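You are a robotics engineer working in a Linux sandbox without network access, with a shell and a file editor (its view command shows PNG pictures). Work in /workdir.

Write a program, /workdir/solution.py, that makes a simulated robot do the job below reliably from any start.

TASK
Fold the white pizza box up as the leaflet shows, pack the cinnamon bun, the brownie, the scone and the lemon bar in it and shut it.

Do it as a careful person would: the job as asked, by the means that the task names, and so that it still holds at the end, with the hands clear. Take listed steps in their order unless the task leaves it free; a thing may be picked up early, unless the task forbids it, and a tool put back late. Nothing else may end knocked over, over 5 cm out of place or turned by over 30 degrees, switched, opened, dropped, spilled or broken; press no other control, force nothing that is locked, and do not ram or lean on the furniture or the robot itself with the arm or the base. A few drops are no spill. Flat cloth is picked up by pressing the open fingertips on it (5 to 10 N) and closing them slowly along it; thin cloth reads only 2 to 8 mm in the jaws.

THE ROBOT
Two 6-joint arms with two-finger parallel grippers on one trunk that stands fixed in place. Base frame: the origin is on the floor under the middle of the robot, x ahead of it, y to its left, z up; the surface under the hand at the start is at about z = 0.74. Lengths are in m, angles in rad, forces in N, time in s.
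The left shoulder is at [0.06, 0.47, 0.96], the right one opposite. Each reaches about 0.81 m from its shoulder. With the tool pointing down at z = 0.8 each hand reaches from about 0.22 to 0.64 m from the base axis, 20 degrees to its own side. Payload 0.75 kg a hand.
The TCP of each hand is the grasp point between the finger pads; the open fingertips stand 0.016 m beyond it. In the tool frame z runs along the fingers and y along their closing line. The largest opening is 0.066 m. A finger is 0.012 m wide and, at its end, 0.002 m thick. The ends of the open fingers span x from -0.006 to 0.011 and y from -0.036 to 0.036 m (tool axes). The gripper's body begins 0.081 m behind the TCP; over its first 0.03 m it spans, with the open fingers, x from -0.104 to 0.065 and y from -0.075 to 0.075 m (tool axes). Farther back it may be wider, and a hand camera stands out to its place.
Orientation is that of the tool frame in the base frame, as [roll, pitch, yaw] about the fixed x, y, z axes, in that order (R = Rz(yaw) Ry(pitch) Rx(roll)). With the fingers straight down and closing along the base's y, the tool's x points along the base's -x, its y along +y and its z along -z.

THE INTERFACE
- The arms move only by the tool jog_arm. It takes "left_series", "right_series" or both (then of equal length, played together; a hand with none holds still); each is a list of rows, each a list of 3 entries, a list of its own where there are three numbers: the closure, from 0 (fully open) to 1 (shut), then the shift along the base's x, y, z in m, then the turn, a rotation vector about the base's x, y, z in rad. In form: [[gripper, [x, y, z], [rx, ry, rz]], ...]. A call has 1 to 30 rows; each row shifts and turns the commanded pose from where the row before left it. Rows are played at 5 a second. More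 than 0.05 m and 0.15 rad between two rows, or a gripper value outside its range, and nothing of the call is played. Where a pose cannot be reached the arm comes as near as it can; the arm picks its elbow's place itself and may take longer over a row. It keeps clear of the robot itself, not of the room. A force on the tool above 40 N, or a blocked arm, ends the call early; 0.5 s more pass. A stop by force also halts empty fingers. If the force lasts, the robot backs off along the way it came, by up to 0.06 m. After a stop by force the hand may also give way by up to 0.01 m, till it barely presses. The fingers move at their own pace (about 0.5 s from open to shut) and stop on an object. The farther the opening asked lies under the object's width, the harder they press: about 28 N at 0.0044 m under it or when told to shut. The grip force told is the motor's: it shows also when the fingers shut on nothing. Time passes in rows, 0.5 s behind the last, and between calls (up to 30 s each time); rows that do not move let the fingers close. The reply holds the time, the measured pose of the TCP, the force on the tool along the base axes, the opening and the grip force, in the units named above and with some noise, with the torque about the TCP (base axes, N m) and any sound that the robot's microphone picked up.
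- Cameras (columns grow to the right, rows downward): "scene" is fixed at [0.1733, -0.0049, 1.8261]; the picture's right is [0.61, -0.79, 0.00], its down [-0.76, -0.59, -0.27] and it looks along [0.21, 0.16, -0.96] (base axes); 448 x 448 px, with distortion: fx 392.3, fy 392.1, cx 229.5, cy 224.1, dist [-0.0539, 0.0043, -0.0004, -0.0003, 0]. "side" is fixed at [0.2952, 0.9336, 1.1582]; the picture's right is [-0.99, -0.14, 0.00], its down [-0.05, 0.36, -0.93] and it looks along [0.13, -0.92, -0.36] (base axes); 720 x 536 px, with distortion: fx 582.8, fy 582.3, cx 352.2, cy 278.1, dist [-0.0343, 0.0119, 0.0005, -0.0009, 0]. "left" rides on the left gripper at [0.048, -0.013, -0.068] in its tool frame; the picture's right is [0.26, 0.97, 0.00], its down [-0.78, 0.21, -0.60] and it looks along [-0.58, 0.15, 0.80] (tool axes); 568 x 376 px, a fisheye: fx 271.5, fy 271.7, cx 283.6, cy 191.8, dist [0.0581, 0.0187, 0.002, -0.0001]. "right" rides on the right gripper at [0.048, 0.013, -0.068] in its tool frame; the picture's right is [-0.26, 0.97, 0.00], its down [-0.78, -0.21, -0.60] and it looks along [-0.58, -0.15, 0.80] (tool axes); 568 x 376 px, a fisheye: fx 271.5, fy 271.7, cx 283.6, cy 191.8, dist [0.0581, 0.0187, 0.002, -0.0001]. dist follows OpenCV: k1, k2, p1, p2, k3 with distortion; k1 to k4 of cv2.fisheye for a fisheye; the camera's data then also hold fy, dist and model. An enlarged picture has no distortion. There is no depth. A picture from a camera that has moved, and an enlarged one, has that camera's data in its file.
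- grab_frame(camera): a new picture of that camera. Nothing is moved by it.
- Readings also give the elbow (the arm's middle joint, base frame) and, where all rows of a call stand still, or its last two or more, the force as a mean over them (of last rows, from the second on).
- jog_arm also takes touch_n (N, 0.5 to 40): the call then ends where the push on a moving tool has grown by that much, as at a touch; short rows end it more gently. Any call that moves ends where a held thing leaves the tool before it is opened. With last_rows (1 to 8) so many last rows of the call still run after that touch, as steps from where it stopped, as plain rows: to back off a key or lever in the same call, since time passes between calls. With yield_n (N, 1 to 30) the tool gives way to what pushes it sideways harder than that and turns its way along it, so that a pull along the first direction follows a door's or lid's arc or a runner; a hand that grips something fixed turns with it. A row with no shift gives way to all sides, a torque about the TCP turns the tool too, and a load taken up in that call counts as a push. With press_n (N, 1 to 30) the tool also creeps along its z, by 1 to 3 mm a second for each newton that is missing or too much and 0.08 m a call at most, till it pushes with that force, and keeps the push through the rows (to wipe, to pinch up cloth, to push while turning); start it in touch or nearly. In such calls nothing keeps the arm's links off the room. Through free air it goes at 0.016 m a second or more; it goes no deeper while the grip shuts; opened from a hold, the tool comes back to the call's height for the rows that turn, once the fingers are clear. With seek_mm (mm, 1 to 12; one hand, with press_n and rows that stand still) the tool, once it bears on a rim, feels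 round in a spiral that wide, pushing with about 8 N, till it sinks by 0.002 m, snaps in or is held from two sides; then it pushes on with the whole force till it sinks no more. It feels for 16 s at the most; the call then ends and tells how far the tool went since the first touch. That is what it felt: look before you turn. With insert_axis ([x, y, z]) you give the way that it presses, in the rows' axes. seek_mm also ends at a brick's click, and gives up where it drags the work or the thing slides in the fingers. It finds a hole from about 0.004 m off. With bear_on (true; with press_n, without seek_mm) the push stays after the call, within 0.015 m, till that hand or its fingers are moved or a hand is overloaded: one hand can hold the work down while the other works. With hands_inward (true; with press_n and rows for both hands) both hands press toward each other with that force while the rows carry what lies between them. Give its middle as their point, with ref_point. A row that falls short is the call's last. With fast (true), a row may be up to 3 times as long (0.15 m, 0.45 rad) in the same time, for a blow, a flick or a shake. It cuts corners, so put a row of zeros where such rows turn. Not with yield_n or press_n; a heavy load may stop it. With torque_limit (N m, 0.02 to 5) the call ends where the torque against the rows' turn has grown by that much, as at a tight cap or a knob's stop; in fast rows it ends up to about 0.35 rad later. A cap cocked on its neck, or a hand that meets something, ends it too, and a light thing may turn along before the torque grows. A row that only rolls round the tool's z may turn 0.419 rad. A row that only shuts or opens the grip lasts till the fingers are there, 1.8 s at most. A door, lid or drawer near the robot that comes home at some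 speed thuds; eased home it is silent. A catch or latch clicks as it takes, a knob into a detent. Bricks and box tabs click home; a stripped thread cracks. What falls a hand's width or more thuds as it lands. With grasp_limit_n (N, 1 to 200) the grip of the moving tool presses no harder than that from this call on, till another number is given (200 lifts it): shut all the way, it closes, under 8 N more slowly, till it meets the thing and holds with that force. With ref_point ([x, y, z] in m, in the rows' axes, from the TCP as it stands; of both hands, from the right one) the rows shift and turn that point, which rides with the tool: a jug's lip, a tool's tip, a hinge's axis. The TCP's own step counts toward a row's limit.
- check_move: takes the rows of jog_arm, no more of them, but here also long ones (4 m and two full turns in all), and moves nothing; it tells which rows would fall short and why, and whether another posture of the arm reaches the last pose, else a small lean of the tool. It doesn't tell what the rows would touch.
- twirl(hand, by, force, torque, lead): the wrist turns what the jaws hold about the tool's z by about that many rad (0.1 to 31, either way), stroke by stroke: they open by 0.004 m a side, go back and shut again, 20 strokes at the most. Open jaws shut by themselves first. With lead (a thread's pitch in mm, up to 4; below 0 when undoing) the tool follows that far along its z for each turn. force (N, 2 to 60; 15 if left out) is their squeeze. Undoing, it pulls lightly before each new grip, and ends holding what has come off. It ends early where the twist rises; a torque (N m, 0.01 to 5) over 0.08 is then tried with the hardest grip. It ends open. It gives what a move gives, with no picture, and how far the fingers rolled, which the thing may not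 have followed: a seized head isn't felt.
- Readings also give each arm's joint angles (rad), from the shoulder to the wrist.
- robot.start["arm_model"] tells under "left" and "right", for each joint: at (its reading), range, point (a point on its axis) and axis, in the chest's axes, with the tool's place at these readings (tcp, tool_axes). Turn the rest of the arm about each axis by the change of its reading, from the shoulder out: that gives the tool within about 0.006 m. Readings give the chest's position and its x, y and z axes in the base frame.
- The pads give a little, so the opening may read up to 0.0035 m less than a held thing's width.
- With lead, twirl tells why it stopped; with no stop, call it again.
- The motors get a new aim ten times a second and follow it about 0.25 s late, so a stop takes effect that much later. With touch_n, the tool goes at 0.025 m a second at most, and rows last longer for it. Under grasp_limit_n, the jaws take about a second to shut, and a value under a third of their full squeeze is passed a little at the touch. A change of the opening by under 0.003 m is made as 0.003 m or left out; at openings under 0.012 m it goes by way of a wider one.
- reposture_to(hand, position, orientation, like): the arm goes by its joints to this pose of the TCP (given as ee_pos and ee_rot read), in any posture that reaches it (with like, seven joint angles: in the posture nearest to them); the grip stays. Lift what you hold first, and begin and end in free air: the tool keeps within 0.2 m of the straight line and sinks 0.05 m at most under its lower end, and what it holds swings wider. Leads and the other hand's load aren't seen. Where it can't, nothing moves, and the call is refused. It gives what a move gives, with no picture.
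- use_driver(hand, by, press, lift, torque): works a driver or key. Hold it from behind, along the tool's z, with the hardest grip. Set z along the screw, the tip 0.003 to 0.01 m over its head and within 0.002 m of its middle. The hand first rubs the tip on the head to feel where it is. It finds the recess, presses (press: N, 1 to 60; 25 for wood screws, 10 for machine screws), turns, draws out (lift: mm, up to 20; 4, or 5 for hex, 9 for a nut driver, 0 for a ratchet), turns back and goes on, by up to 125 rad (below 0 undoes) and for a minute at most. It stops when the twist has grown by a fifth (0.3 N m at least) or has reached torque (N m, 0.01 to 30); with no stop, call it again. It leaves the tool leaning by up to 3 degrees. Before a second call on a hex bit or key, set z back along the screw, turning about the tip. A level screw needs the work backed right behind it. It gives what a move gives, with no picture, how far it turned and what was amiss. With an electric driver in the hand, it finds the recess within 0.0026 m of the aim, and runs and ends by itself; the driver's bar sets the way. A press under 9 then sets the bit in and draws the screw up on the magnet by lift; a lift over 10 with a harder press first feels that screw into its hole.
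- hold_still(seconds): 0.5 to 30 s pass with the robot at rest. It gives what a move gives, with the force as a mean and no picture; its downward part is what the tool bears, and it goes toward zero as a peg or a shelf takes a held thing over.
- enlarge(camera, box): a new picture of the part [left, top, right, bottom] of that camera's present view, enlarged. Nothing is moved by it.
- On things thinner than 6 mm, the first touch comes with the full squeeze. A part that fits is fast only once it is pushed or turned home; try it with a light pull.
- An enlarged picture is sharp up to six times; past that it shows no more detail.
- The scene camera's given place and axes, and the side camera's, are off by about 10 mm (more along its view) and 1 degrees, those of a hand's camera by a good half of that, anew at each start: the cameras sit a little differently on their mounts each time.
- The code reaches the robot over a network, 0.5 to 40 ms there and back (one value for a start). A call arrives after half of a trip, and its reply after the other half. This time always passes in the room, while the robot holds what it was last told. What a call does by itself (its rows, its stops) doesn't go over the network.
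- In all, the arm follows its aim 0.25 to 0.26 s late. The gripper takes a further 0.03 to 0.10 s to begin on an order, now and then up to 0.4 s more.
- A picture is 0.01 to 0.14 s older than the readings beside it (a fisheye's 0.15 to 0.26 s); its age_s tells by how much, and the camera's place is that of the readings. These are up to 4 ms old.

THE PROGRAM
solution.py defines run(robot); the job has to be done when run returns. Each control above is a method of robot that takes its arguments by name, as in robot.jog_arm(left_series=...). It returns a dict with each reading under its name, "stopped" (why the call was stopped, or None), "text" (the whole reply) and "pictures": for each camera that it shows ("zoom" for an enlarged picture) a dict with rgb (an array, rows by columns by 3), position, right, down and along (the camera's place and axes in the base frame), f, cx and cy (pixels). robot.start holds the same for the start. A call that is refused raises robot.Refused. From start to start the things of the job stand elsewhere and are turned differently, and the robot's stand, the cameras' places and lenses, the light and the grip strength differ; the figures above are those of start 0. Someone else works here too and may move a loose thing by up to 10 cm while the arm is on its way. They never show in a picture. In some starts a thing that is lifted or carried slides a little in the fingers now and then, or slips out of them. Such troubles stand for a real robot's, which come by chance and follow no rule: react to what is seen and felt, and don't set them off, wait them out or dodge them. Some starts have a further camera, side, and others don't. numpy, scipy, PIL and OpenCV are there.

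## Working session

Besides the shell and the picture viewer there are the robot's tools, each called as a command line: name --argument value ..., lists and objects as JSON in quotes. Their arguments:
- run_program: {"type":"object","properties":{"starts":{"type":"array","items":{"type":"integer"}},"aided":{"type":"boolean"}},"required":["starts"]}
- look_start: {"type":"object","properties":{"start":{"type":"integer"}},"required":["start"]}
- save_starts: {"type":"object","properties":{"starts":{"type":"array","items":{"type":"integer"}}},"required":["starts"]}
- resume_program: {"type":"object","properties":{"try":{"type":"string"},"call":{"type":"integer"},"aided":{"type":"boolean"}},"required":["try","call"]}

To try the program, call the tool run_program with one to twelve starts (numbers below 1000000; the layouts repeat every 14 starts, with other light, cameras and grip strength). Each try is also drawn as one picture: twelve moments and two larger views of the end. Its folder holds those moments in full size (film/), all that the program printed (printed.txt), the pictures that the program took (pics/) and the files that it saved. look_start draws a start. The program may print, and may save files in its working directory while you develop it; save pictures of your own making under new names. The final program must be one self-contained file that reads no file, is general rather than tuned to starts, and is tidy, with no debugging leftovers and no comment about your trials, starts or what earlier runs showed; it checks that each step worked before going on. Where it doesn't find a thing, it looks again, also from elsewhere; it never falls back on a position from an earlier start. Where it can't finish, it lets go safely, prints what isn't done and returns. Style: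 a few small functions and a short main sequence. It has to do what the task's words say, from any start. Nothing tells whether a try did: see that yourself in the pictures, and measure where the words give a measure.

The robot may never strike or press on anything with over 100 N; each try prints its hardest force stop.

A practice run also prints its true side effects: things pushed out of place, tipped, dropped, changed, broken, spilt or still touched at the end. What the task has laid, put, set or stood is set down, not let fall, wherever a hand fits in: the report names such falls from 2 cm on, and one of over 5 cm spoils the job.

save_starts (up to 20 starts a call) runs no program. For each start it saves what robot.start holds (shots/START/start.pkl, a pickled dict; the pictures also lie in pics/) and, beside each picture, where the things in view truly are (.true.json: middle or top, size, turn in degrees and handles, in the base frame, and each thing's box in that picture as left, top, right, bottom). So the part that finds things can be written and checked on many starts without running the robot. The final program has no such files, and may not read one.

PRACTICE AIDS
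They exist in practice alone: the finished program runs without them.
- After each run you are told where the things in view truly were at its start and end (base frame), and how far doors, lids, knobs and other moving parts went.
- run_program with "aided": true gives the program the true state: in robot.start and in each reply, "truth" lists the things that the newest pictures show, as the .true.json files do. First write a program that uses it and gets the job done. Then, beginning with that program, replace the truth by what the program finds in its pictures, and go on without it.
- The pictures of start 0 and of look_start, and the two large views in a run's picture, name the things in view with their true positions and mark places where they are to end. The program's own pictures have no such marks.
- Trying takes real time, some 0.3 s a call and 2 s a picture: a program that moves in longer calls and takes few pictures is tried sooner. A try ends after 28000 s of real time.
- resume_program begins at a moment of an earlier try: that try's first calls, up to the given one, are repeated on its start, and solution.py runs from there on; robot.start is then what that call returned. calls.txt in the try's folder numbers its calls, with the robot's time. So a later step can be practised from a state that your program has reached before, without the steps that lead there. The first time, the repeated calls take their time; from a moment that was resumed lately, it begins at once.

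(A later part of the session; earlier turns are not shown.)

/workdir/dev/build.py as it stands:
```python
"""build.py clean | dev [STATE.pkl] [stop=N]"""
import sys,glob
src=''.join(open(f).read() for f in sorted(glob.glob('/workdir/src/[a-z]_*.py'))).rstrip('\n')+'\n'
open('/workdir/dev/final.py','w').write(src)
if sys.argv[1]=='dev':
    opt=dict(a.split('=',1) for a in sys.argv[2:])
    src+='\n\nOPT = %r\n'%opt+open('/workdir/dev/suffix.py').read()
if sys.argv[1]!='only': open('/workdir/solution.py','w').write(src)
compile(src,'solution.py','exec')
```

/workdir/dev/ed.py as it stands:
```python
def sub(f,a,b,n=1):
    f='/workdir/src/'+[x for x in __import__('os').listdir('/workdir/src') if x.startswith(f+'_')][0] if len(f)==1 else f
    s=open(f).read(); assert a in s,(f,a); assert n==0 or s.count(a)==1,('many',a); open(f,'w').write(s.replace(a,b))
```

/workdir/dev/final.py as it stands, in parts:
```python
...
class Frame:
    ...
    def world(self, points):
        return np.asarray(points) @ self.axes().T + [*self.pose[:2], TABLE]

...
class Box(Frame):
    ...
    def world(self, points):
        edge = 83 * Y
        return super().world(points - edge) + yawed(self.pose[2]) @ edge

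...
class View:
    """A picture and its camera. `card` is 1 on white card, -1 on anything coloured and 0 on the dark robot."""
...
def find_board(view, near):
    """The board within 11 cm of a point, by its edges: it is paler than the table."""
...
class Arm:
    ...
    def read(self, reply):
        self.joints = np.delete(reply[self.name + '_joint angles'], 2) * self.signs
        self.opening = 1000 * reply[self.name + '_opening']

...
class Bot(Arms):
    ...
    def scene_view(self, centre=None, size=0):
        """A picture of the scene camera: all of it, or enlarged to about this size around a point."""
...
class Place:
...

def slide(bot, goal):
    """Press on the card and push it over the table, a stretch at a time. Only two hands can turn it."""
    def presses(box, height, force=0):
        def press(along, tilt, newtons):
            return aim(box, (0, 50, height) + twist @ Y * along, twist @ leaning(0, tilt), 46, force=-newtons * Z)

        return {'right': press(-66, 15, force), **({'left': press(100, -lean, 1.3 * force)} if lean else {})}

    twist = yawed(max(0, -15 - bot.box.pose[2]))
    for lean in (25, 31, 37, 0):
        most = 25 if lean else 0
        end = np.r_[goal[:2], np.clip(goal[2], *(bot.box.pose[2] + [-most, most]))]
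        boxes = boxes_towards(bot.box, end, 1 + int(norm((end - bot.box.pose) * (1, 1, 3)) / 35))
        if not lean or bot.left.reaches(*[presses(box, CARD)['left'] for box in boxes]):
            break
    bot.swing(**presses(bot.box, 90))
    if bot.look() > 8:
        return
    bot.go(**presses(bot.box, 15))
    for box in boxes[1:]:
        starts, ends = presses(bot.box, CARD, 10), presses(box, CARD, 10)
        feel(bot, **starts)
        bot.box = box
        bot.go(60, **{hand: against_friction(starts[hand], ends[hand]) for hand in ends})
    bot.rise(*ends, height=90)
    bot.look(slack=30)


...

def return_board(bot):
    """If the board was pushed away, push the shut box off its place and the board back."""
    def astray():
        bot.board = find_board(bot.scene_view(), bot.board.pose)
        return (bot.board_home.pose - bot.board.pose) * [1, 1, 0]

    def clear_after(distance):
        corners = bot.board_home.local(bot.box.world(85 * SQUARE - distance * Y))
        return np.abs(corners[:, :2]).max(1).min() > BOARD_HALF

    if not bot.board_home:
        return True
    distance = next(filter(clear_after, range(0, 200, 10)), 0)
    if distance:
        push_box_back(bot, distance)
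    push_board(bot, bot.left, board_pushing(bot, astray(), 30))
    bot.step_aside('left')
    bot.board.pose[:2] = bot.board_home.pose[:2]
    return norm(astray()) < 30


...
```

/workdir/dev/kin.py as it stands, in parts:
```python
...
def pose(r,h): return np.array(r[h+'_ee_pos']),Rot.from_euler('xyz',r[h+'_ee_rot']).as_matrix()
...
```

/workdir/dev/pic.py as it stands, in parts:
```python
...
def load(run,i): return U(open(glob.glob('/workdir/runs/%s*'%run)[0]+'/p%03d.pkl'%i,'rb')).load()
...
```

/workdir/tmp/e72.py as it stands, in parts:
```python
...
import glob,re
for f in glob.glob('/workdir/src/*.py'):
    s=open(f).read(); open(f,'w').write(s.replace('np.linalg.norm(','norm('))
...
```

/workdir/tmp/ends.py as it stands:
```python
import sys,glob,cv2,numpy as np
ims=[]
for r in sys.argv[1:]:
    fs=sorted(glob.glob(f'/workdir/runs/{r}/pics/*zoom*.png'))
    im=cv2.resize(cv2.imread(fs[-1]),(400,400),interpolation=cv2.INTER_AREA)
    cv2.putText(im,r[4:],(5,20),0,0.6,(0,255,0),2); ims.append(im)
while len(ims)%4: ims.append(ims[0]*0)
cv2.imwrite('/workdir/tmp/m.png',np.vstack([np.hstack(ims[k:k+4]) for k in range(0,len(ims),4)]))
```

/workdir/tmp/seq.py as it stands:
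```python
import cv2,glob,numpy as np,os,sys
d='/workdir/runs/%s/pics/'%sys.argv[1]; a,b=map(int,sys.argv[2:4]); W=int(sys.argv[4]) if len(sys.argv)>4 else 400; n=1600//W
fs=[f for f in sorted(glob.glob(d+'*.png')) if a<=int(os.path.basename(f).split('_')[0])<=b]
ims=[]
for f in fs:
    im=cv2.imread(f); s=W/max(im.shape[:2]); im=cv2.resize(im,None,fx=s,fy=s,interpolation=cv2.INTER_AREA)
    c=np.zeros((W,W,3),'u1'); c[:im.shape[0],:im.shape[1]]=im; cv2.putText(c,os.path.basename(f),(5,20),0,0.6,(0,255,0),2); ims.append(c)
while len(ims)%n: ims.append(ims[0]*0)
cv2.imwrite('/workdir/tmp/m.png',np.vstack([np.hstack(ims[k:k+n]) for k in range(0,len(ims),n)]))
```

run_program --starts '[143]' --aided true

```text
start 143: the program ran to its end; ended at 166 s after 125 calls; force stops 1, the hardest at 42 N; side effects: none; picture: runs/076_start143/film.png
truly, at the start (base frame, m): white pizza box middle [0.4, -0.003, 0.741], turned -151.0 degrees; cinnamon bun middle [0.485, 0.324, 0.762], turned 89.0 degrees; white pizza box inside top [0.401, -0.004, 0.743], turned -151.0 degrees; brownie middle [0.481, 0.235, 0.761], turned 95.0 degrees; scone middle [0.389, 0.236, 0.763], turned 109.0 degrees; lemon bar middle [0.392, 0.325, 0.76], turned 174.0 degrees; bun board middle [0.437, 0.28, 0.745], turned -91.0 degrees; white pizza box right side middle [0.311, -0.053, 0.741], turned to -0.0 degrees (shut 90.0, open 0.0); white pizza box right front ear middle [0.258, 0.041, 0.741], turned to -0.0 degrees (shut 90.0, open 0.0); white pizza box front wall middle [0.348, 0.091, 0.741], turned to -0.0 degrees (shut 90.0, open 0.0); white pizza box wall top middle [0.333, 0.116, 0.741], turned to -0.0 degrees (shut 90.0, open 0.0); white pizza box inner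 wall middle [0.319, 0.141, 0.741], turned to -0.0 degrees (shut 90.0, open 0.0); white pizza box right back ear middle [0.363, -0.146, 0.741], turned to 0.0 degrees (shut 90.0, open 0.0); white pizza box back wall middle [0.453, -0.096, 0.741], turned to -0.0 degrees (shut 90.0, open 0.0); towel middle [0.618, 0.485, 0.756], its own corners [[0.672, 0.586, 0.745], [0.535, 0.564, 0.742], [0.542, 0.367, 0.743], [0.694, 0.416, 0.741]], 26% lying open; white pizza box left side middle [0.489, 0.047, 0.741], turned to -0.0 degrees (shut 90.0, open 0.0)
truly, at the end (base frame, m): white pizza box middle [0.435, -0.131, 0.742], turned -174.0 degrees; cinnamon bun middle [0.485, 0.324, 0.762], turned 89.0 degrees; white pizza box inside top [0.436, -0.132, 0.743], turned -174.0 degrees; brownie middle [0.481, 0.235, 0.761], turned 95.0 degrees; scone middle [0.389, 0.236, 0.763], turned 109.0 degrees; lemon bar middle [0.392, 0.325, 0.76], turned 174.0 degrees; white pizza box right lid wing middle [0.367, -0.352, 0.742], turned to 0.0 degrees (shut 90.0, open 0.0); white pizza box lid flap middle [0.468, -0.435, 0.741], turned to 0.0 degrees (shut 90.0, open 0.0); white pizza box right back ear middle [0.346, -0.248, 0.742], turned to 0.0 degrees (shut 90.0, open 0.0); white pizza box lid middle [0.458, -0.339, 0.741], turned to -0.0 degrees (shut 90.0, open 0.0); bun board middle [0.437, 0.28, 0.745], turned -91.0 degrees; white pizza box back wall middle [0.447, -0.237, 0.742], turned to 0.0 degrees (shut 90.0, open 0.0); white pizza box right side middle [0.334, -0.142, 0.742], turned to 0.0 degrees (shut 90.0, open 0.0)
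truly, parts that move: white pizza box right side turns from 90 (shut) to 0 (open) degrees: -0 at the start, -0 to -0 on the way, 0 at the end; white pizza box right front ear turns from 90 (shut) to 0 (open) degrees: -0 at the start, -0 to -0 on the way, 0 at the end; white pizza box front wall turns from 90 (shut) to 0 (open) degrees: -0 at the start, -0 to -0 on the way, 0 at the end; white pizza box wall top turns from 90 (shut) to 0 (open) degrees: -0 at the start, -0.1 to -0 on the way, -0.1 at the end; white pizza box inner wall turns from 90 (shut) to 0 (open) degrees: -0 at the start, -0 to 0.2 on the way, 0.1 at the end; white pizza box right back ear turns from 90 (shut) to 0 (open) degrees: 0 at the start, 0 to 0 on the way, 0 at the end; white pizza box back wall turns from 90 (shut) to 0 (open) degrees: -0 at the start, -0 to -0 on the way, 0 at the end; white pizza box left side turns from 90 (shut) to 0 (open) degrees: -0 at the start, -0 to -0 on the way, 0 at the end
Could not slide the blank into reach: stopped in row 1 (left hand): the force on the tool passed its limit at 42 N (the readings are from after the stop); the commanded pose is now the measured one.
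stopped as asked
```

```bash
cd /workdir && r=$(ls -d runs/076_*); grep -vE "food|align" $r/trace.txt | cut -c1-150 | sed -n 1,75p; grep -A3 fit_arms $r/trace.txt | cut -c1-200
```

```text
JOB 0 find the blank call 0 0s
c1 2s reposture:609 | l e[-112   40   31] F[-3  1 -2] o66.0
c2 5s reposture:609 | r e[ -42 -449  -11] F[-2  0 -2] o66.0
  pic 1 call 3 scene find_blank:767
  pic 2 call 4 scene find_blank:769
  L2 [376.4  -9.2  28.8] moved [ 1.4  0.8 -1.2] mis 0.03 err [-23.6  -6.2  -0.2]  0.7s
JOB 1 slide the blank into reach call 4 5s
c5 7s survey:856 | l e[-2  0  3] F[1 2 3] o66.0 | r e[-1  0  2] F[-1  0  0] o66.0
c6 7s reposture:609 | l e[-1  0  0] F[ 0  0 -2] o66.0
c7 8s reposture:609 | r e[0 0 0] F[-1 -1 -2] o66.0
  pic 3 call 8 scene look:739
  L3 [376.4  -9.1  28.7] moved [-0.   0.1 -0. ] mis 0.01 err [-23.6  -6.1  -0.3]  0.6s
  pic 4 call 9 scene survey:858
  pic 5 call 10 scene find_pastries:841
c11 13s slide:966 | l e[ 1 -1 -1] F[-1 -4 -1] o46.0 | r e[-2  0  2] F[7 2 0] o46.0
  pic 6 call 12 scene look:739
  L6 [376.2  -9.2  28.8] moved [-0.2 -0.1  0. ] mis 0.01 err [-23.8  -6.2  -0.2]  0.7s
c13 15s slide:969 | l e[ 1  3 -2] F[-1  0 -2] o46.0 | r e[-4  1 -3] F[ 3  1 -1] o46.0
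c14 16s feel:943 | l e[2 7 0] F[ -1 -17 -35] o45.9 | r e[-5 -1 -1] F[  6   3 -19] o45.0
c15 17s slide:974 | l e[-8 32  0] F[ 0 -3 -7] o46.0 | r e[ 0 24  0] F[ 3  2 -4] o45.4
  >> stopped in row 1 (left hand): the force on the tool passed its limit at 42 N (the readings are from after the stop); the commanded pose is now th
c16 18s slide:974 | l e[-8 32  0] F[ 1 -3 -4] o45.9 | r e[ 1 24  1] F[ 1  0 -3] o45.5
  !! Failed('stopped in row 1 (left hand): the force on the tool passed its limit at 42 N (the readings are from after the stop); the commanded pose i
c17 20s withdraw:1677 | r e[-1 -3 -3] F[0 0 2] o59.5
c18 21s withdraw:1678 | r e[ 0 -2 -1] F[1 0 3] o59.5
c19 24s withdraw:1679 | r e[ 1 -2  1] F[-3  0 -2] o59.5
c20 25s reposture:609 | r e[-1 -1  0] F[ 0  1 -2] o59.5
c21 27s withdraw:1677 | l e[ 0  2 -2] F[0 4 3] o59.9
c22 28s withdraw:1678 | l e[1 0 2] F[0 0 3] o59.9
c23 31s withdraw:1679 | l e[-4  2 -3] F[ 0  1 -1] o59.9
c24 32s reposture:609 | l e[-3  2 -5] F[2 0 3] o59.9
  pic 7 call 25 scene look:739
  L7 [380.4 -13.7  29. ] moved [-1.5 20.   5.3] mis 0.10 err [-21.6 -11.7   0. ]  0.7s
c26 34s survey:856 | l e[0 0 2] F[2 0 3] o59.9 | r e[-1  1  0] F[-1  1  0] o59.5
c27 34s reposture:609 | l e[ 0  0 -1] F[ 0  1 -2] o59.9
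c28 35s reposture:609 | r e[-1  1 -1] F[-2  0 -1] o59.5
  pic 8 call 29 scene look:739
  L8 [378.4  -8.5  28.9] moved [-2.1  5.2 -0.2] mis 0.01 err [-23.6  -6.5  -0.1]  0.7s
  pic 9 call 30 scene survey:858
  pic 10 call 31 scene find_pastries:841
c32 40s slide:966 | l e[ 0 -1  3] F[ 0 -5 -1] o45.9 | r e[-3  2  4] F[ 8  2 -1] o46.5
  pic 11 call 33 scene look:739
  L11 [378.2  -9.1  29. ] moved [-0.2 -0.7  0.1] mis 0.01 err [-23.8  -7.1  -0. ]  0.5s
c34 42s slide:969 | l e[-1  4 -1] F[ 0  0 -3] o45.9 | r e[-2  2  0] F[-1 -1 -2] o46.5
c35 43s feel:943 | l e[-1  9  0] F[  0 -13 -30] o45.4 | r e[-6  0  0] F[  3   1 -18] o45.2
c36 44s slide:974 | l e[0 4 0] F[  1  -9 -28] o45.4 | r e[0 1 1] F[ 1  1 -3] o46.8
c37 45s feel:943 | l e[1 3 0] F[  2  -8 -28] o45.5 | r e[0 0 0] F[ 1  0 -3] o46.5
c38 47s slide:974 | l e[ 0  4 -1] F[  0  -4 -24] o45.8 | r e[ 0 -1  1] F[ 3  2 -5] o46.4
c39 48s feel:943 | l e[0 3 0] F[  1  -4 -24] o45.8 | r e[ 0 -1  1] F[ 4  3 -4] o46.5
c40 49s slide:974 | l e[-2  4 -1] F[  3  -5 -23] o45.5 | r e[ 2 -1  0] F[ 4  4 -5] o46.3
c41 50s feel:943 | l e[-2  4 -1] F[  2  -8 -24] o45.4 | r e[ 2 -1  0] F[ 4  3 -4] o46.3
c42 51s slide:974 | l e[-2  2  0] F[  2  -3 -23] o45.1 | r e[ 0  0 -1] F[ 1  1 -3] o46.5
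c43 52s feel:943 | l e[-1  3  0] F[  1  -2 -23] o45.2 | r e[-1 -1 -1] F[ 1  2 -2] o46.5
c44 54s slide:974 | l e[-1  5  0] F[  3  -2 -19] o45.6 | r e[-1  0  1] F[-1  0 -3] o46.1
c45 55s slide:975 | l e[3 1 3] F[0 0 4] o45.9 | r e[0 2 3] F[1 0 4] o46.5
  pic 12 call 46 scene look:739
  L12 [ 412.5 -128.7   10.8] moved [8.5 3.3 6.9] mis 0.01 err [-24.5  -6.7  -0.2]  0.8s
c47 57s slide:966 | l e[0 0 1] F[-4  6  2] o45.9 | r e[-1  2  1] F[ 5  2 -1] o46.5
  pic 13 call 48 scene look:739
  L13 [ 412.5 -128.6   10.8] moved [ 0.  0. -0.] mis 0.01 err [-24.5  -6.6  -0.2]  0.5s
c49 59s slide:969 | l e[-1  2  2] F[ 0  0 -3] o45.9 | r e[-1  1 -1] F[-1 -1 -2] o46.5
c50 60s feel:943 | l e[-2  6  1] F[  5 -10 -27] o44.9 | r e[-4 -2 -1] F[  4   3 -18] o45.9
c51 61s feel:943 | l e[-4  6  0] F[  0  -2 -10] o45.8 | r e[-4 -2  1] F[  5   3 -20] o45.6
c52 62s feel:943 | l e[-2  6  0] F[  3  -6 -18] o45.2 | r e[-4 -2  0] F[-1  0 -6] o46.5
c53 63s slide:974 | l e[-5  2  0] F[  4  -6 -23] o44.6 | r e[ 0 -2  1] F[ 0  1 -2] o46.3
c54 65s slide:975 | l e[-2 -2  0] F[-1  1  2] o45.9 | r e[3 0 3] F[0 1 2] o46.5
  pic 14 call 55 scene look:739
  L14 [ 410.8 -137.2    5.5] moved [ 6.8 -5.2  5.5] mis 0.01 err [-24.2  -6.2  -0.5]  0.5s
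JOB 2 calibrate the arms call 55 65s
c56 69s calibrate:820 | l e[ 0 -2  0] F[-1  1 -2] o45.9 | r e[1 0 1] F[-3 -1 -2] o46.5
c57 70s reposture:609 | l e[-1  1 -2] F[ 1 -1  0] o45.9
c58 70s reposture:609 | r e[-1  0 -1] F[ 0 -2 -2] o46.5
  pic 15 call 59 scene look:739
  L15 [ 410.6 -137.3    5.6] moved [-0.2 -0.   0. ] mis 0.01 err [-24.4  -6.3  -0.4]  0.6s
c60 74s calibrate:827 | l e[-1 -2  3] F[ 4 -6  0] o65.9
  fit_arms 0.58 20 gauge [18.2  5.8  0.3]
    left [ -0.6  -4.3   5.1 -14.9  18.6  15.4   0.9   1.3   1.3  -1.1   5.8  -0.   -1.   -0.7  -4.8  -7.9  -2.6   0.5]
    right [ -7.1  -2.8   5.5  16.5  15.8 -12.5  -3.5  -2.3  -0.8   0.2  -0.2  -0.3   1.4   3.   -0.7   6.   -3.6  -0.7]
```

```bash
cd /workdir && cat > tmp/e.py <<'EOF'
import sys; sys.path.insert(0,'/workdir/dev')
from ed import sub
import glob
def f(s): return [g for g in glob.glob('/workdir/src/*.py') if s in open(g).read()][0]
sub(f('def slide('),"""        return {'right': press(-66, 15, force), **({'left': press(100, -lean, 1.3 * force)} if lean else {})}
""","""        firmer = np.interp(norm((box.world(150 * Y) - bot.left.shoulder)[:2]), (440, 560), (0.8, 1.3))
        return {'right': press(-66, 15, force), **({'left': press(100, -lean, firmer * force)} if lean else {})}
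""")
g=f('def return_board')
sub(g,"""        bot.board = find_board(bot.scene_view(), bot.board.pose)
""","""        bot.board = find_board(bot.scene_view(), (bot.board.pose + bot.board_home.pose) / 2)
""")
sub(g,"""    if not bot.board_home:
        return True
""","""    if not bot.board_home or norm(astray()) < 30:
        return True
""")
sub(g,"""    bot.board.pose[:2] = bot.board_home.pose[:2]
""","")
EOF
python3 tmp/e.py && python3 dev/build.py clean && diff tmp/solution_074.py solution.py; python3 - <<'EOF'
import sys,json,cv2,numpy as np; sys.path.insert(0,'/workdir/dev')
from final import *
d='/workdir/runs/075_start150/pics/'
for n in ('682','718','742','757'):
    p=json.load(open(d+n+'_scene.json')); p['rgb']=cv2.imread(d+n+'_scene.png')[...,::-1]
    v=View(p)
    print(n,[find_board(v,np.array(c,float)).pose.round() for c in ((550,60,0),(520,30,0))] if n!='682' else find_board(v,np.array((550,60.,0))).pose.round())
EOF
```

```text
957c957,958
<         return {'right': press(-66, 15, force), **({'left': press(100, -lean, 1.3 * force)} if lean else {})}
---
>         firmer = np.interp(norm((box.world(150 * Y) - bot.left.shoulder)[:2]), (440, 560), (0.8, 1.3))
>         return {'right': press(-66, 15, force), **({'left': press(100, -lean, firmer * force)} if lean else {})}
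1652c1653
<         bot.board = find_board(bot.scene_view(), bot.board.pose)
---
>         bot.board = find_board(bot.scene_view(), (bot.board.pose + bot.board_home.pose) / 2)
1659c1660
<     if not bot.board_home:
---
>     if not bot.board_home or norm(astray()) < 30:
1666d1666
<     bot.board.pose[:2] = bot.board_home.pose[:2]
682 [598. 124.  56.]
718 [array([538.,  34.,  58.]), array([538.,  34.,  58.])]
742 [array([516.,   2.,  58.]), array([516.,   2.,  58.])]
757 [array([516.,   2.,  58.]), array([516.,   2.,  58.])]
```

```bash
cd /workdir && cp solution.py tmp/solution_077.py && rm -rf src_077 && cp -r src src_077 && md5sum solution.py && awk 'length>120' solution.py | wc -l
```

```text
24149f82a80c4869556141df77f19031  solution.py
0
```

run_program --starts '[154,155,156,157,158,159,160]'

```text
start 154: the program ran to its end; ended at 1012 s after 517 calls; force stops 0; side effects: none; picture: runs/077_start154/film.png
truly, at the start (base frame, m): white pizza box middle [0.433, -0.027, 0.741], turned 160.0 degrees; cinnamon bun middle [0.441, 0.375, 0.762], turned 114.0 degrees; white pizza box inside top [0.433, -0.029, 0.743], turned 160.0 degrees; brownie middle [0.475, 0.293, 0.761], turned 120.0 degrees; scone middle [0.392, 0.254, 0.763], turned 134.0 degrees; lemon bar middle [0.356, 0.336, 0.76], turned -161.0 degrees; white pizza box right side middle [0.337, 0.007, 0.741], turned to -0.0 degrees (shut 90.0, open 0.0); white pizza box right back ear middle [0.302, -0.093, 0.741], turned to 0.0 degrees (shut 90.0, open 0.0); white pizza box right front ear middle [0.374, 0.108, 0.741], turned to -0.0 degrees (shut 90.0, open 0.0); white pizza box back wall middle [0.397, -0.128, 0.741], turned to -0.0 degrees (shut 90.0, open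 0.0); white pizza box front wall middle [0.47, 0.074, 0.741], turned to -0.0 degrees (shut 90.0, open 0.0); white pizza box right lid wing middle [0.276, -0.197, 0.741], turned to 0.0 degrees (shut 90.0, open 0.0); bun board middle [0.416, 0.315, 0.745], turned -66.0 degrees; white pizza box wall top middle [0.479, 0.101, 0.741], turned to -0.0 degrees (shut 90.0, open 0.0); white pizza box inner wall middle [0.489, 0.128, 0.741], turned to 0.0 degrees (shut 90.0, open 0.0); white pizza box lid middle [0.363, -0.224, 0.741], turned to 0.0 degrees (shut 90.0, open 0.0)
truly, at the end (base frame, m): white pizza box middle [0.382, 0.022, 0.741], turned -177.0 degrees; cinnamon bun middle [0.359, -0.022, 0.755], turned 42.0 degrees; white pizza box inside top [0.382, 0.02, 0.743], turned -177.0 degrees; brownie middle [0.349, 0.046, 0.754], turned 94.0 degrees; scone middle [0.412, 0.049, 0.757], turned 80.0 degrees; lemon bar middle [0.419, -0.014, 0.753], turned 94.0 degrees; bun board middle [0.416, 0.315, 0.745], turned -66.0 degrees
truly, parts that move: white pizza box right side turns from 90 (shut) to 0 (open) degrees: -0 at the start, -0 to 154.3 on the way, 89.6 at the end; white pizza box right back ear turns from 90 (shut) to 0 (open) degrees: 0 at the start, -57.1 to 156.2 on the way, 89.6 at the end; white pizza box right front ear turns from 90 (shut) to 0 (open) degrees: -0 at the start, -57.1 to 155.9 on the way, 89.6 at the end; white pizza box back wall turns from 90 (shut) to 0 (open) degrees: -0 at the start, -1.9 to 90.5 on the way, 87.7 at the end; white pizza box front wall turns from 90 (shut) to 0 (open) degrees: -0 at the start, -0 to 91.8 on the way, 89.5 at the end; white pizza box right lid wing turns from 90 (shut) to 0 (open) degrees: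 0 at the start, 0 to 156.8 on the way, 92.4 at the end; white pizza box wall top turns from 90 (shut) to 0 (open) degrees: -0 at the start, -0.2 to 97.6 on the way, 88.8 at the end; white pizza box inner wall turns from 90 (shut) to 0 (open) degrees: 0 at the start, 0 to 107.1 on the way, 91.6 at the end
Could not crease the near wing yet.
The box is folded, packed and shut.

start 155: the program ran to its end; ended at 930 s after 473 calls; force stops 0; side effects: none; picture: runs/077_start155/film.png
truly, at the start (base frame, m): white pizza box middle [0.39, 0.006, 0.741], turned 180.0 degrees; cinnamon bun middle [0.442, 0.301, 0.762], turned 17.0 degrees; white pizza box inside top [0.39, 0.004, 0.743], turned 180.0 degrees; brownie middle [0.356, 0.277, 0.761], turned 23.0 degrees; scone middle [0.328, 0.365, 0.763], turned 37.0 degrees; lemon bar middle [0.414, 0.39, 0.76], turned 102.0 degrees; white pizza box right side middle [0.287, 0.006, 0.741], turned to -0.0 degrees (shut 90.0, open 0.0); white pizza box right front ear middle [0.288, 0.114, 0.741], turned to -0.0 degrees (shut 90.0, open 0.0); white pizza box right back ear middle [0.287, -0.101, 0.741], turned to 0.0 degrees (shut 90.0, open 0.0); white pizza box front wall middle [0.39, 0.113, 0.741], turned to -0.0 degrees (shut 90.0, open 0.0); white pizza box wall top middle [0.39, 0.142, 0.741], turned to -0.0 degrees (shut 90.0, open 0.0); white pizza box back wall middle [0.389, -0.101, 0.741], turned to -0.0 degrees (shut 90.0, open 0.0); white pizza box inner wall middle [0.39, 0.171, 0.741], turned to 0.0 degrees (shut 90.0, open 0.0); bun board middle [0.385, 0.333, 0.745], turned -163.0 degrees; white pizza box left side middle [0.492, 0.006, 0.741], turned to -0.0 degrees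 (shut 90.0, open 0.0); white pizza box left front ear middle [0.492, 0.114, 0.741], turned to -0.0 degrees (shut 90.0, open 0.0)
truly, at the end (base frame, m): white pizza box middle [0.375, 0.019, 0.741], turned -180.0 degrees; cinnamon bun middle [0.349, -0.026, 0.755], turned -49.0 degrees; white pizza box inside top [0.375, 0.017, 0.743], turned -180.0 degrees; brownie middle [0.341, 0.042, 0.754], turned 1.0 degrees; scone middle [0.404, 0.045, 0.757], turned -33.0 degrees; lemon bar middle [0.408, -0.019, 0.753], turned 90.0 degrees; bun board middle [0.385, 0.333, 0.745], turned -163.0 degrees
truly, parts that move: white pizza box right side turns from 90 (shut) to 0 (open) degrees: -0 at the start, -0 to 155 on the way, 89.6 at the end; white pizza box right front ear turns from 90 (shut) to 0 (open) degrees: -0 at the start, -59.3 to 157.2 on the way, 89.6 at the end; white pizza box right back ear turns from 90 (shut) to 0 (open) degrees: 0 at the start, -59.3 to 154.8 on the way, 89.7 at the end; white pizza box front wall turns from 90 (shut) to 0 (open) degrees: -0 at the start, -0 to 91.6 on the way, 89.6 at the end; white pizza box wall top turns from 90 (shut) to 0 (open) degrees: -0 at the start, -0.2 to 97.4 on the way, 82.6 at the end; white pizza box back wall turns from 90 (shut) to 0 (open) degrees: -0 at the start, -1.8 to 90.5 on the way, 87.7 at the end; white pizza box inner wall turns from 90 (shut) to 0 (open) degrees: 0 at the start, 0 to 110.2 on the way, 97.9 at the end; white pizza box left side turns from 90 (shut) to 0 (open) degrees: -0 at the start, -0 to 147.7 on the way, 89.6 at the end
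The box is folded, packed and shut.

start 156: the program ran to its end; ended at 1019 s after 549 calls; force stops 0; side effects: none; picture: runs/077_start156/film.png
truly, at the start (base frame, m): white pizza box middle [0.418, -0.05, 0.741], turned 150.0 degrees; cinnamon bun middle [0.378, 0.405, 0.762], turned 90.0 degrees; white pizza box inside top [0.417, -0.051, 0.743], turned 150.0 degrees; brownie middle [0.376, 0.316, 0.761], turned 96.0 degrees; scone middle [0.284, 0.315, 0.763], turned 110.0 degrees; lemon bar middle [0.285, 0.404, 0.76], turned 175.0 degrees; white pizza box right side middle [0.329, 0.002, 0.741], turned to -0.0 degrees (shut 90.0, open 0.0); white pizza box right front ear middle [0.384, 0.094, 0.741], turned to -0.0 degrees (shut 90.0, open 0.0); white pizza box right back ear middle [0.275, -0.09, 0.741], turned to 0.0 degrees (shut 90.0, open 0.0); bun board middle [0.331, 0.36, 0.745], turned -90.0 degrees; white pizza box front wall middle [0.472, 0.043, 0.741], turned to -0.0 degrees (shut 90.0, open 0.0); white pizza box wall top middle [0.486, 0.067, 0.741], turned to -0.0 degrees (shut 90.0, open 0.0); white pizza box back wall middle [0.363, -0.143, 0.741], turned to -0.0 degrees (shut 90.0, open 0.0); white pizza box inner wall middle [0.501, 0.092, 0.741], turned to 0.0 degrees (shut 90.0, open 0.0); towel middle [0.518, 0.535, 0.756], its own corners [[0.572, 0.636, 0.745], [0.435, 0.614, 0.742], [0.442, 0.417, 0.743], [0.594, 0.466, 0.741]], 26% lying open; white pizza box right lid wing middle [0.231, -0.187, 0.741], turned to 0.0 degrees (shut 90.0, open 0.0)
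truly, at the end (base frame, m): white pizza box middle [0.39, 0.011, 0.741], turned 179.0 degrees; cinnamon bun middle [0.362, -0.035, 0.755], turned 9.0 degrees; white pizza box inside top [0.39, 0.009, 0.743], turned 179.0 degrees; brownie middle [0.359, 0.036, 0.754], turned 1.0 degrees; scone middle [0.42, 0.038, 0.757], turned 55.0 degrees; lemon bar middle [0.421, -0.027, 0.753], turned 91.0 degrees; bun board middle [0.331, 0.36, 0.745], turned -90.0 degrees; towel middle [0.518, 0.535, 0.756], its own corners [[0.572, 0.636, 0.745], [0.435, 0.614, 0.742], [0.442, 0.417, 0.743], [0.594, 0.466, 0.741]], 26% lying open
truly, parts that move: white pizza box right side turns from 90 (shut) to 0 (open) degrees: -0 at the start, -0 to 152.3 on the way, 89.6 at the end; white pizza box right front ear turns from 90 (shut) to 0 (open) degrees: -0 at the start, -49.9 to 157.4 on the way, 89.6 at the end; white pizza box right back ear turns from 90 (shut) to 0 (open) degrees: 0 at the start, -49.9 to 156.6 on the way, 89.7 at the end; white pizza box front wall turns from 90 (shut) to 0 (open) degrees: -0 at the start, -0 to 91.7 on the way, 89.5 at the end; white pizza box wall top turns from 90 (shut) to 0 (open) degrees: -0 at the start, -0.1 to 96.9 on the way, 85.5 at the end; white pizza box back wall turns from 90 (shut) to 0 (open) degrees: -0 at the start, -1.9 to 90.5 on the way, 87.7 at the end; white pizza box inner wall turns from 90 (shut) to 0 (open) degrees: 0 at the start, -0.1 to 110.2 on the way, 94.9 at the end; white pizza box right lid wing turns from 90 (shut) to 0 (open) degrees: 0 at the start, 0 to 156.6 on the way, 92.2 at the end
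Could not pack the lemon bar: stopped in row 6 (left hand): the held thing left the tool; the commanded pose is now the measured one.
The box is folded, packed and shut.

start 157: the program ran to its end; ended at 976 s after 507 calls; force stops 0; side effects: none; picture: runs/077_start157/film.png
truly, at the start (base frame, m): white pizza box middle [0.4, -0.003, 0.741], turned -151.0 degrees; cinnamon bun middle [0.485, 0.324, 0.762], turned 89.0 degrees; white pizza box inside top [0.401, -0.004, 0.743], turned -151.0 degrees; brownie middle [0.481, 0.235, 0.761], turned 95.0 degrees; scone middle [0.389, 0.236, 0.763], turned 109.0 degrees; lemon bar middle [0.392, 0.325, 0.76], turned 174.0 degrees; white pizza box right front ear middle [0.258, 0.041, 0.741], turned to -0.0 degrees (shut 90.0, open 0.0); white pizza box right side middle [0.311, -0.053, 0.741], turned to -0.0 degrees (shut 90.0, open 0.0); white pizza box front wall middle [0.348, 0.091, 0.741], turned to -0.0 degrees (shut 90.0, open 0.0); white pizza box wall top middle [0.333, 0.116, 0.741], turned to -0.0 degrees (shut 90.0, open 0.0); white pizza box inner wall middle [0.319, 0.141, 0.741], turned to -0.0 degrees (shut 90.0, open 0.0); white pizza box right back ear middle [0.363, -0.146, 0.741], turned to 0.0 degrees (shut 90.0, open 0.0); white pizza box left front ear middle [0.436, 0.141, 0.741], turned to -0.0 degrees (shut 90.0, open 0.0); white pizza box left side middle [0.489, 0.047, 0.741], turned to -0.0 degrees (shut 90.0, open 0.0); white pizza box back wall middle [0.453, -0.096, 0.741], turned to -0.0 degrees (shut 90.0, open 0.0); white pizza box left back ear middle [0.541, -0.046, 0.741], turned to 0.0 degrees (shut 90.0, open 0.0)
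truly, at the end (base frame, m): white pizza box middle [0.383, 0.019, 0.741], turned -179.0 degrees; cinnamon bun middle [0.358, -0.028, 0.755], turned -7.0 degrees; white pizza box inside top [0.383, 0.017, 0.743], turned -179.0 degrees; brownie middle [0.35, 0.04, 0.754], turned 2.0 degrees; scone middle [0.41, 0.044, 0.757], turned 55.0 degrees; lemon bar middle [0.418, -0.022, 0.753], turned 90.0 degrees; bun board middle [0.437, 0.28, 0.745], turned -91.0 degrees
truly, parts that move: white pizza box right front ear turns from 90 (shut) to 0 (open) degrees: -0 at the start, -55.5 to 155.9 on the way, 89.6 at the end; white pizza box right side turns from 90 (shut) to 0 (open) degrees: -0 at the start, -0 to 153.8 on the way, 89.6 at the end; white pizza box front wall turns from 90 (shut) to 0 (open) degrees: -0 at the start, -0 to 90.8 on the way, 89.5 at the end; white pizza box wall top turns from 90 (shut) to 0 (open) degrees: -0 at the start, -0.2 to 97.5 on the way, 83.5 at the end; white pizza box inner wall turns from 90 (shut) to 0 (open) degrees: -0 at the start, -0 to 110.8 on the way, 96.9 at the end; white pizza box right back ear turns from 90 (shut) to 0 (open) degrees: 0 at the start, -55.5 to 153.1 on the way, 89.7 at the end; white pizza box left front ear turns from 90 (shut) to 0 (open) degrees: -0 at the start, -64.7 to 157.8 on the way, 89.6 at the end; white pizza box left side turns from 90 (shut) to 0 (open) degrees: -0 at the start, -0 to 157.1 on the way, 89.6 at the end
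The box is folded, packed and shut.

start 158: the program ran to its end; ended at 922 s after 472 calls; force stops 0; side effects: none; picture: runs/077_start158/film.png
truly, at the start (base frame, m): white pizza box middle [0.369, -0.051, 0.741], turned -174.0 degrees; cinnamon bun middle [0.473, 0.325, 0.762], turned 91.0 degrees; white pizza box inside top [0.369, -0.053, 0.743], turned -174.0 degrees; brownie middle [0.473, 0.236, 0.761], turned 97.0 degrees; scone middle [0.381, 0.233, 0.763], turned 111.0 degrees; lemon bar middle [0.38, 0.322, 0.76], turned 176.0 degrees; white pizza box right side middle [0.268, -0.062, 0.741], turned to -0.0 degrees (shut 90.0, open 0.0); white pizza box right front ear middle [0.256, 0.044, 0.741], turned to -0.0 degrees (shut 90.0, open 0.0); white pizza box front wall middle [0.357, 0.055, 0.741], turned to -0.0 degrees (shut 90.0, open 0.0); white pizza box wall top middle [0.354, 0.084, 0.741], turned to -0.0 degrees (shut 90.0, open 0.0); white pizza box right back ear middle [0.28, -0.169, 0.741], turned to 0.0 degrees (shut 90.0, open 0.0); white pizza box inner wall middle [0.351, 0.112, 0.741], turned to 0.0 degrees (shut 90.0, open 0.0); white pizza box back wall middle [0.381, -0.158, 0.741], turned to -0.0 degrees (shut 90.0, open 0.0); white pizza box left side middle [0.471, -0.04, 0.741], turned to -0.0 degrees (shut 90.0, open 0.0); white pizza box left front ear middle [0.459, 0.067, 0.741], turned to -0.0 degrees (shut 90.0, open 0.0); bun board middle [0.427, 0.279, 0.745], turned -89.0 degrees
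truly, at the end (base frame, m): white pizza box middle [0.391, 0.017, 0.741], turned 180.0 degrees; cinnamon bun middle [0.365, -0.028, 0.755], turned 14.0 degrees; white pizza box inside top [0.391, 0.015, 0.743], turned 180.0 degrees; brownie middle [0.356, 0.037, 0.754], turned 3.0 degrees; scone middle [0.42, 0.04, 0.757], turned 58.0 degrees; lemon bar middle [0.425, -0.024, 0.753], turned 90.0 degrees; bun board middle [0.427, 0.279, 0.745], turned -89.0 degrees
truly, parts that move: white pizza box right side turns from 90 (shut) to 0 (open) degrees: -0 at the start, -0 to 152.4 on the way, 89.6 at the end; white pizza box right front ear turns from 90 (shut) to 0 (open) degrees: -0 at the start, -50.5 to 155.9 on the way, 89.6 at the end; white pizza box front wall turns from 90 (shut) to 0 (open) degrees: -0 at the start, -0 to 91.5 on the way, 89.6 at the end; white pizza box wall top turns from 90 (shut) to 0 (open) degrees: -0 at the start, -0.1 to 96.4 on the way, 82.5 at the end; white pizza box right back ear turns from 90 (shut) to 0 (open) degrees: 0 at the start, -50.4 to 155.6 on the way, 89.7 at the end; white pizza box inner wall turns from 90 (shut) to 0 (open) degrees: 0 at the start, 0 to 110.6 on the way, 97.9 at the end; white pizza box back wall turns from 90 (shut) to 0 (open) degrees: -0 at the start, -1.8 to 90.5 on the way, 87.7 at the end; white pizza box left side turns from 90 (shut) to 0 (open) degrees: -0 at the start, -0 to 148.5 on the way, 89.6 at the end
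The box is folded, packed and shut.

start 159: the program ran to its end; ended at 960 s after 494 calls; force stops 0; side effects: none; picture: runs/077_start159/film.png
truly, at the start (base frame, m): white pizza box middle [0.471, -0.064, 0.741], turned -162.0 degrees; cinnamon bun middle [0.458, 0.333, 0.762], turned 99.0 degrees; white pizza box inside top [0.471, -0.066, 0.743], turned -162.0 degrees; brownie middle [0.47, 0.245, 0.761], turned 105.0 degrees; scone middle [0.379, 0.229, 0.763], turned 119.0 degrees; lemon bar middle [0.366, 0.317, 0.76], turned -176.0 degrees; white pizza box right front ear middle [0.34, 0.006, 0.741], turned to -0.0 degrees (shut 90.0, open 0.0); white pizza box right side middle [0.374, -0.096, 0.741], turned to -0.0 degrees (shut 90.0, open 0.0); white pizza box front wall middle [0.437, 0.038, 0.741], turned to -0.0 degrees (shut 90.0, open 0.0); white pizza box wall top middle [0.428, 0.065, 0.741], turned to -0.0 degrees (shut 90.0, open 0.0); white pizza box inner wall middle [0.419, 0.092, 0.741], turned to 0.0 degrees (shut 90.0, open 0.0); white pizza box right back ear middle [0.408, -0.198, 0.741], turned to 0.0 degrees (shut 90.0, open 0.0); bun board middle [0.419, 0.281, 0.745], turned -81.0 degrees; white pizza box back wall middle [0.505, -0.166, 0.741], turned to -0.0 degrees (shut 90.0, open 0.0); white pizza box left front ear middle [0.534, 0.07, 0.741], turned to -0.0 degrees (shut 90.0, open 0.0); white pizza box left side middle [0.568, -0.032, 0.741], turned to -0.0 degrees (shut 90.0, open 0.0)
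truly, at the end (base frame, m): white pizza box middle [0.382, 0.019, 0.741], turned 180.0 degrees; cinnamon bun middle [0.356, -0.024, 0.755], turned 28.0 degrees; white pizza box inside top [0.382, 0.017, 0.743], turned 180.0 degrees; brownie middle [0.349, 0.044, 0.754], turned 1.0 degrees; scone middle [0.41, 0.045, 0.757], turned 66.0 degrees; lemon bar middle [0.416, -0.019, 0.753], turned 90.0 degrees; bun board middle [0.419, 0.281, 0.745], turned -81.0 degrees
truly, parts that move: white pizza box right front ear turns from 90 (shut) to 0 (open) degrees: -0 at the start, -49.6 to 155.5 on the way, 89.6 at the end; white pizza box right side turns from 90 (shut) to 0 (open) degrees: -0 at the start, -0 to 152.2 on the way, 89.6 at the end; white pizza box front wall turns from 90 (shut) to 0 (open) degrees: -0 at the start, -0 to 91.5 on the way, 89.5 at the end; white pizza box wall top turns from 90 (shut) to 0 (open) degrees: -0 at the start, -0.1 to 97.1 on the way, 85.8 at the end; white pizza box inner wall turns from 90 (shut) to 0 (open) degrees: 0 at the start, 0 to 106.8 on the way, 94.6 at the end; white pizza box right back ear turns from 90 (shut) to 0 (open) degrees: 0 at the start, -49.5 to 156 on the way, 89.7 at the end; white pizza box back wall turns from 90 (shut) to 0 (open) degrees: -0 at the start, -1.9 to 90.5 on the way, 87.7 at the end; white pizza box left front ear turns from 90 (shut) to 0 (open) degrees: -0 at the start, -31.6 to 157.2 on the way, 89.6 at the end
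Could not crease the near wing yet.
The box is folded, packed and shut.

start 160: the program ran to its end; ended at 959 s after 492 calls; force stops 0; side effects: none; picture: runs/077_start160/film.png
truly, at the start (base frame, m): white pizza box middle [0.449, -0.088, 0.741], turned 157.0 degrees; cinnamon bun middle [0.328, 0.352, 0.762], turned -176.0 degrees; white pizza box inside top [0.448, -0.09, 0.743], turned 157.0 degrees; brownie middle [0.417, 0.356, 0.761], turned -170.0 degrees; scone middle [0.424, 0.264, 0.763], turned -156.0 degrees; lemon bar middle [0.335, 0.259, 0.76], turned -91.0 degrees; white pizza box right side middle [0.355, -0.048, 0.741], turned to -0.0 degrees (shut 90.0, open 0.0); white pizza box right front ear middle [0.397, 0.051, 0.741], turned to -0.0 degrees (shut 90.0, open 0.0); white pizza box right back ear middle [0.313, -0.147, 0.741], turned to 0.0 degrees (shut 90.0, open 0.0); white pizza box front wall middle [0.491, 0.01, 0.741], turned to -0.0 degrees (shut 90.0, open 0.0); white pizza box back wall middle [0.407, -0.187, 0.741], turned to -0.0 degrees (shut 90.0, open 0.0); white pizza box wall top middle [0.503, 0.037, 0.741], turned to -0.0 degrees (shut 90.0, open 0.0); bun board middle [0.376, 0.308, 0.745], turned 4.0 degrees; white pizza box inner wall middle [0.514, 0.063, 0.741], turned to 0.0 degrees (shut 90.0, open 0.0); white pizza box left side middle [0.543, -0.128, 0.741], turned to -0.0 degrees (shut 90.0, open 0.0); white pizza box right lid wing middle [0.282, -0.248, 0.741], turned to 0.0 degrees (shut 90.0, open 0.0)
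truly, at the end (base frame, m): white pizza box middle [0.375, 0.019, 0.741], turned -180.0 degrees; cinnamon bun middle [0.352, -0.03, 0.755], turned 139.0 degrees; white pizza box inside top [0.375, 0.018, 0.743], turned -180.0 degrees; brownie middle [0.344, 0.044, 0.754], turned 91.0 degrees; scone middle [0.405, 0.043, 0.757], turned 142.0 degrees; lemon bar middle [0.409, -0.017, 0.753], turned -90.0 degrees; bun board middle [0.376, 0.308, 0.745], turned 4.0 degrees
truly, parts that move: white pizza box right side turns from 90 (shut) to 0 (open) degrees: -0 at the start, -0 to 150.8 on the way, 89.6 at the end; white pizza box right front ear turns from 90 (shut) to 0 (open) degrees: -0 at the start, -44.4 to 155.8 on the way, 89.6 at the end; white pizza box right back ear turns from 90 (shut) to 0 (open) degrees: 0 at the start, -44.3 to 157.9 on the way, 89.7 at the end; white pizza box front wall turns from 90 (shut) to 0 (open) degrees: -0 at the start, -0 to 90.7 on the way, 89.6 at the end; white pizza box back wall turns from 90 (shut) to 0 (open) degrees: -0 at the start, -1.8 to 90.5 on the way, 87.7 at the end; white pizza box wall top turns from 90 (shut) to 0 (open) degrees: -0 at the start, -0.1 to 97.6 on the way, 82.2 at the end; white pizza box inner wall turns from 90 (shut) to 0 (open) degrees: 0 at the start, 0 to 110.8 on the way, 98.2 at the end; white pizza box left side turns from 90 (shut) to 0 (open) degrees: -0 at the start, -0 to 158.4 on the way, 89.6 at the end
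The box is folded, packed and shut.
```

```bash
cd /workdir && ls runs/077_start156/pics | grep png | tail -44 | tr '\n' ' '; python3 tmp/ends.py $(ls runs | grep 077_) && python3 -c "
import cv2; a=cv2.imread('tmp/m.png'); cv2.imwrite('tmp/m0.png',cv2.resize(a,None,fx=.7,fy=.7,interpolation=cv2.INTER_AREA))"; n=$(ls runs/077_start156/pics | grep left.png | tail -4 | head -1 | cut -d_ -f1); python3 tmp/seq.py 077_start156 $((10#$n-5)) $((10#$n+27))
```

```text
449_zoom.png 452_zoom.png 458_zoom.png 471_zoom.png 472_zoom.png 475_zoom.png 479_zoom.png 480_zoom.png 481_zoom.png 485_left.png 490_zoom.png 496_zoom.png 497_zoom.png 498_zoom.png 499_zoom.png 500_zoom.png 504_left.png 517_zoom.png 518_zoom.png 519_zoom.png 520_zoom.png 525_left.png 529_zoom.png 535_zoom.png 536_zoom.png 537_zoom.png 538_zoom.png 539_zoom.png 543_left.png 547_zoom.png 554_zoom.png 555_zoom.png 556_zoom.png 557_zoom.png 558_zoom.png 562_left.png 566_zoom.png 572_zoom.png 573_zoom.png 576_zoom.png 582_zoom.png 587_zoom.png 593_zoom.png 603_zoom.png 
```

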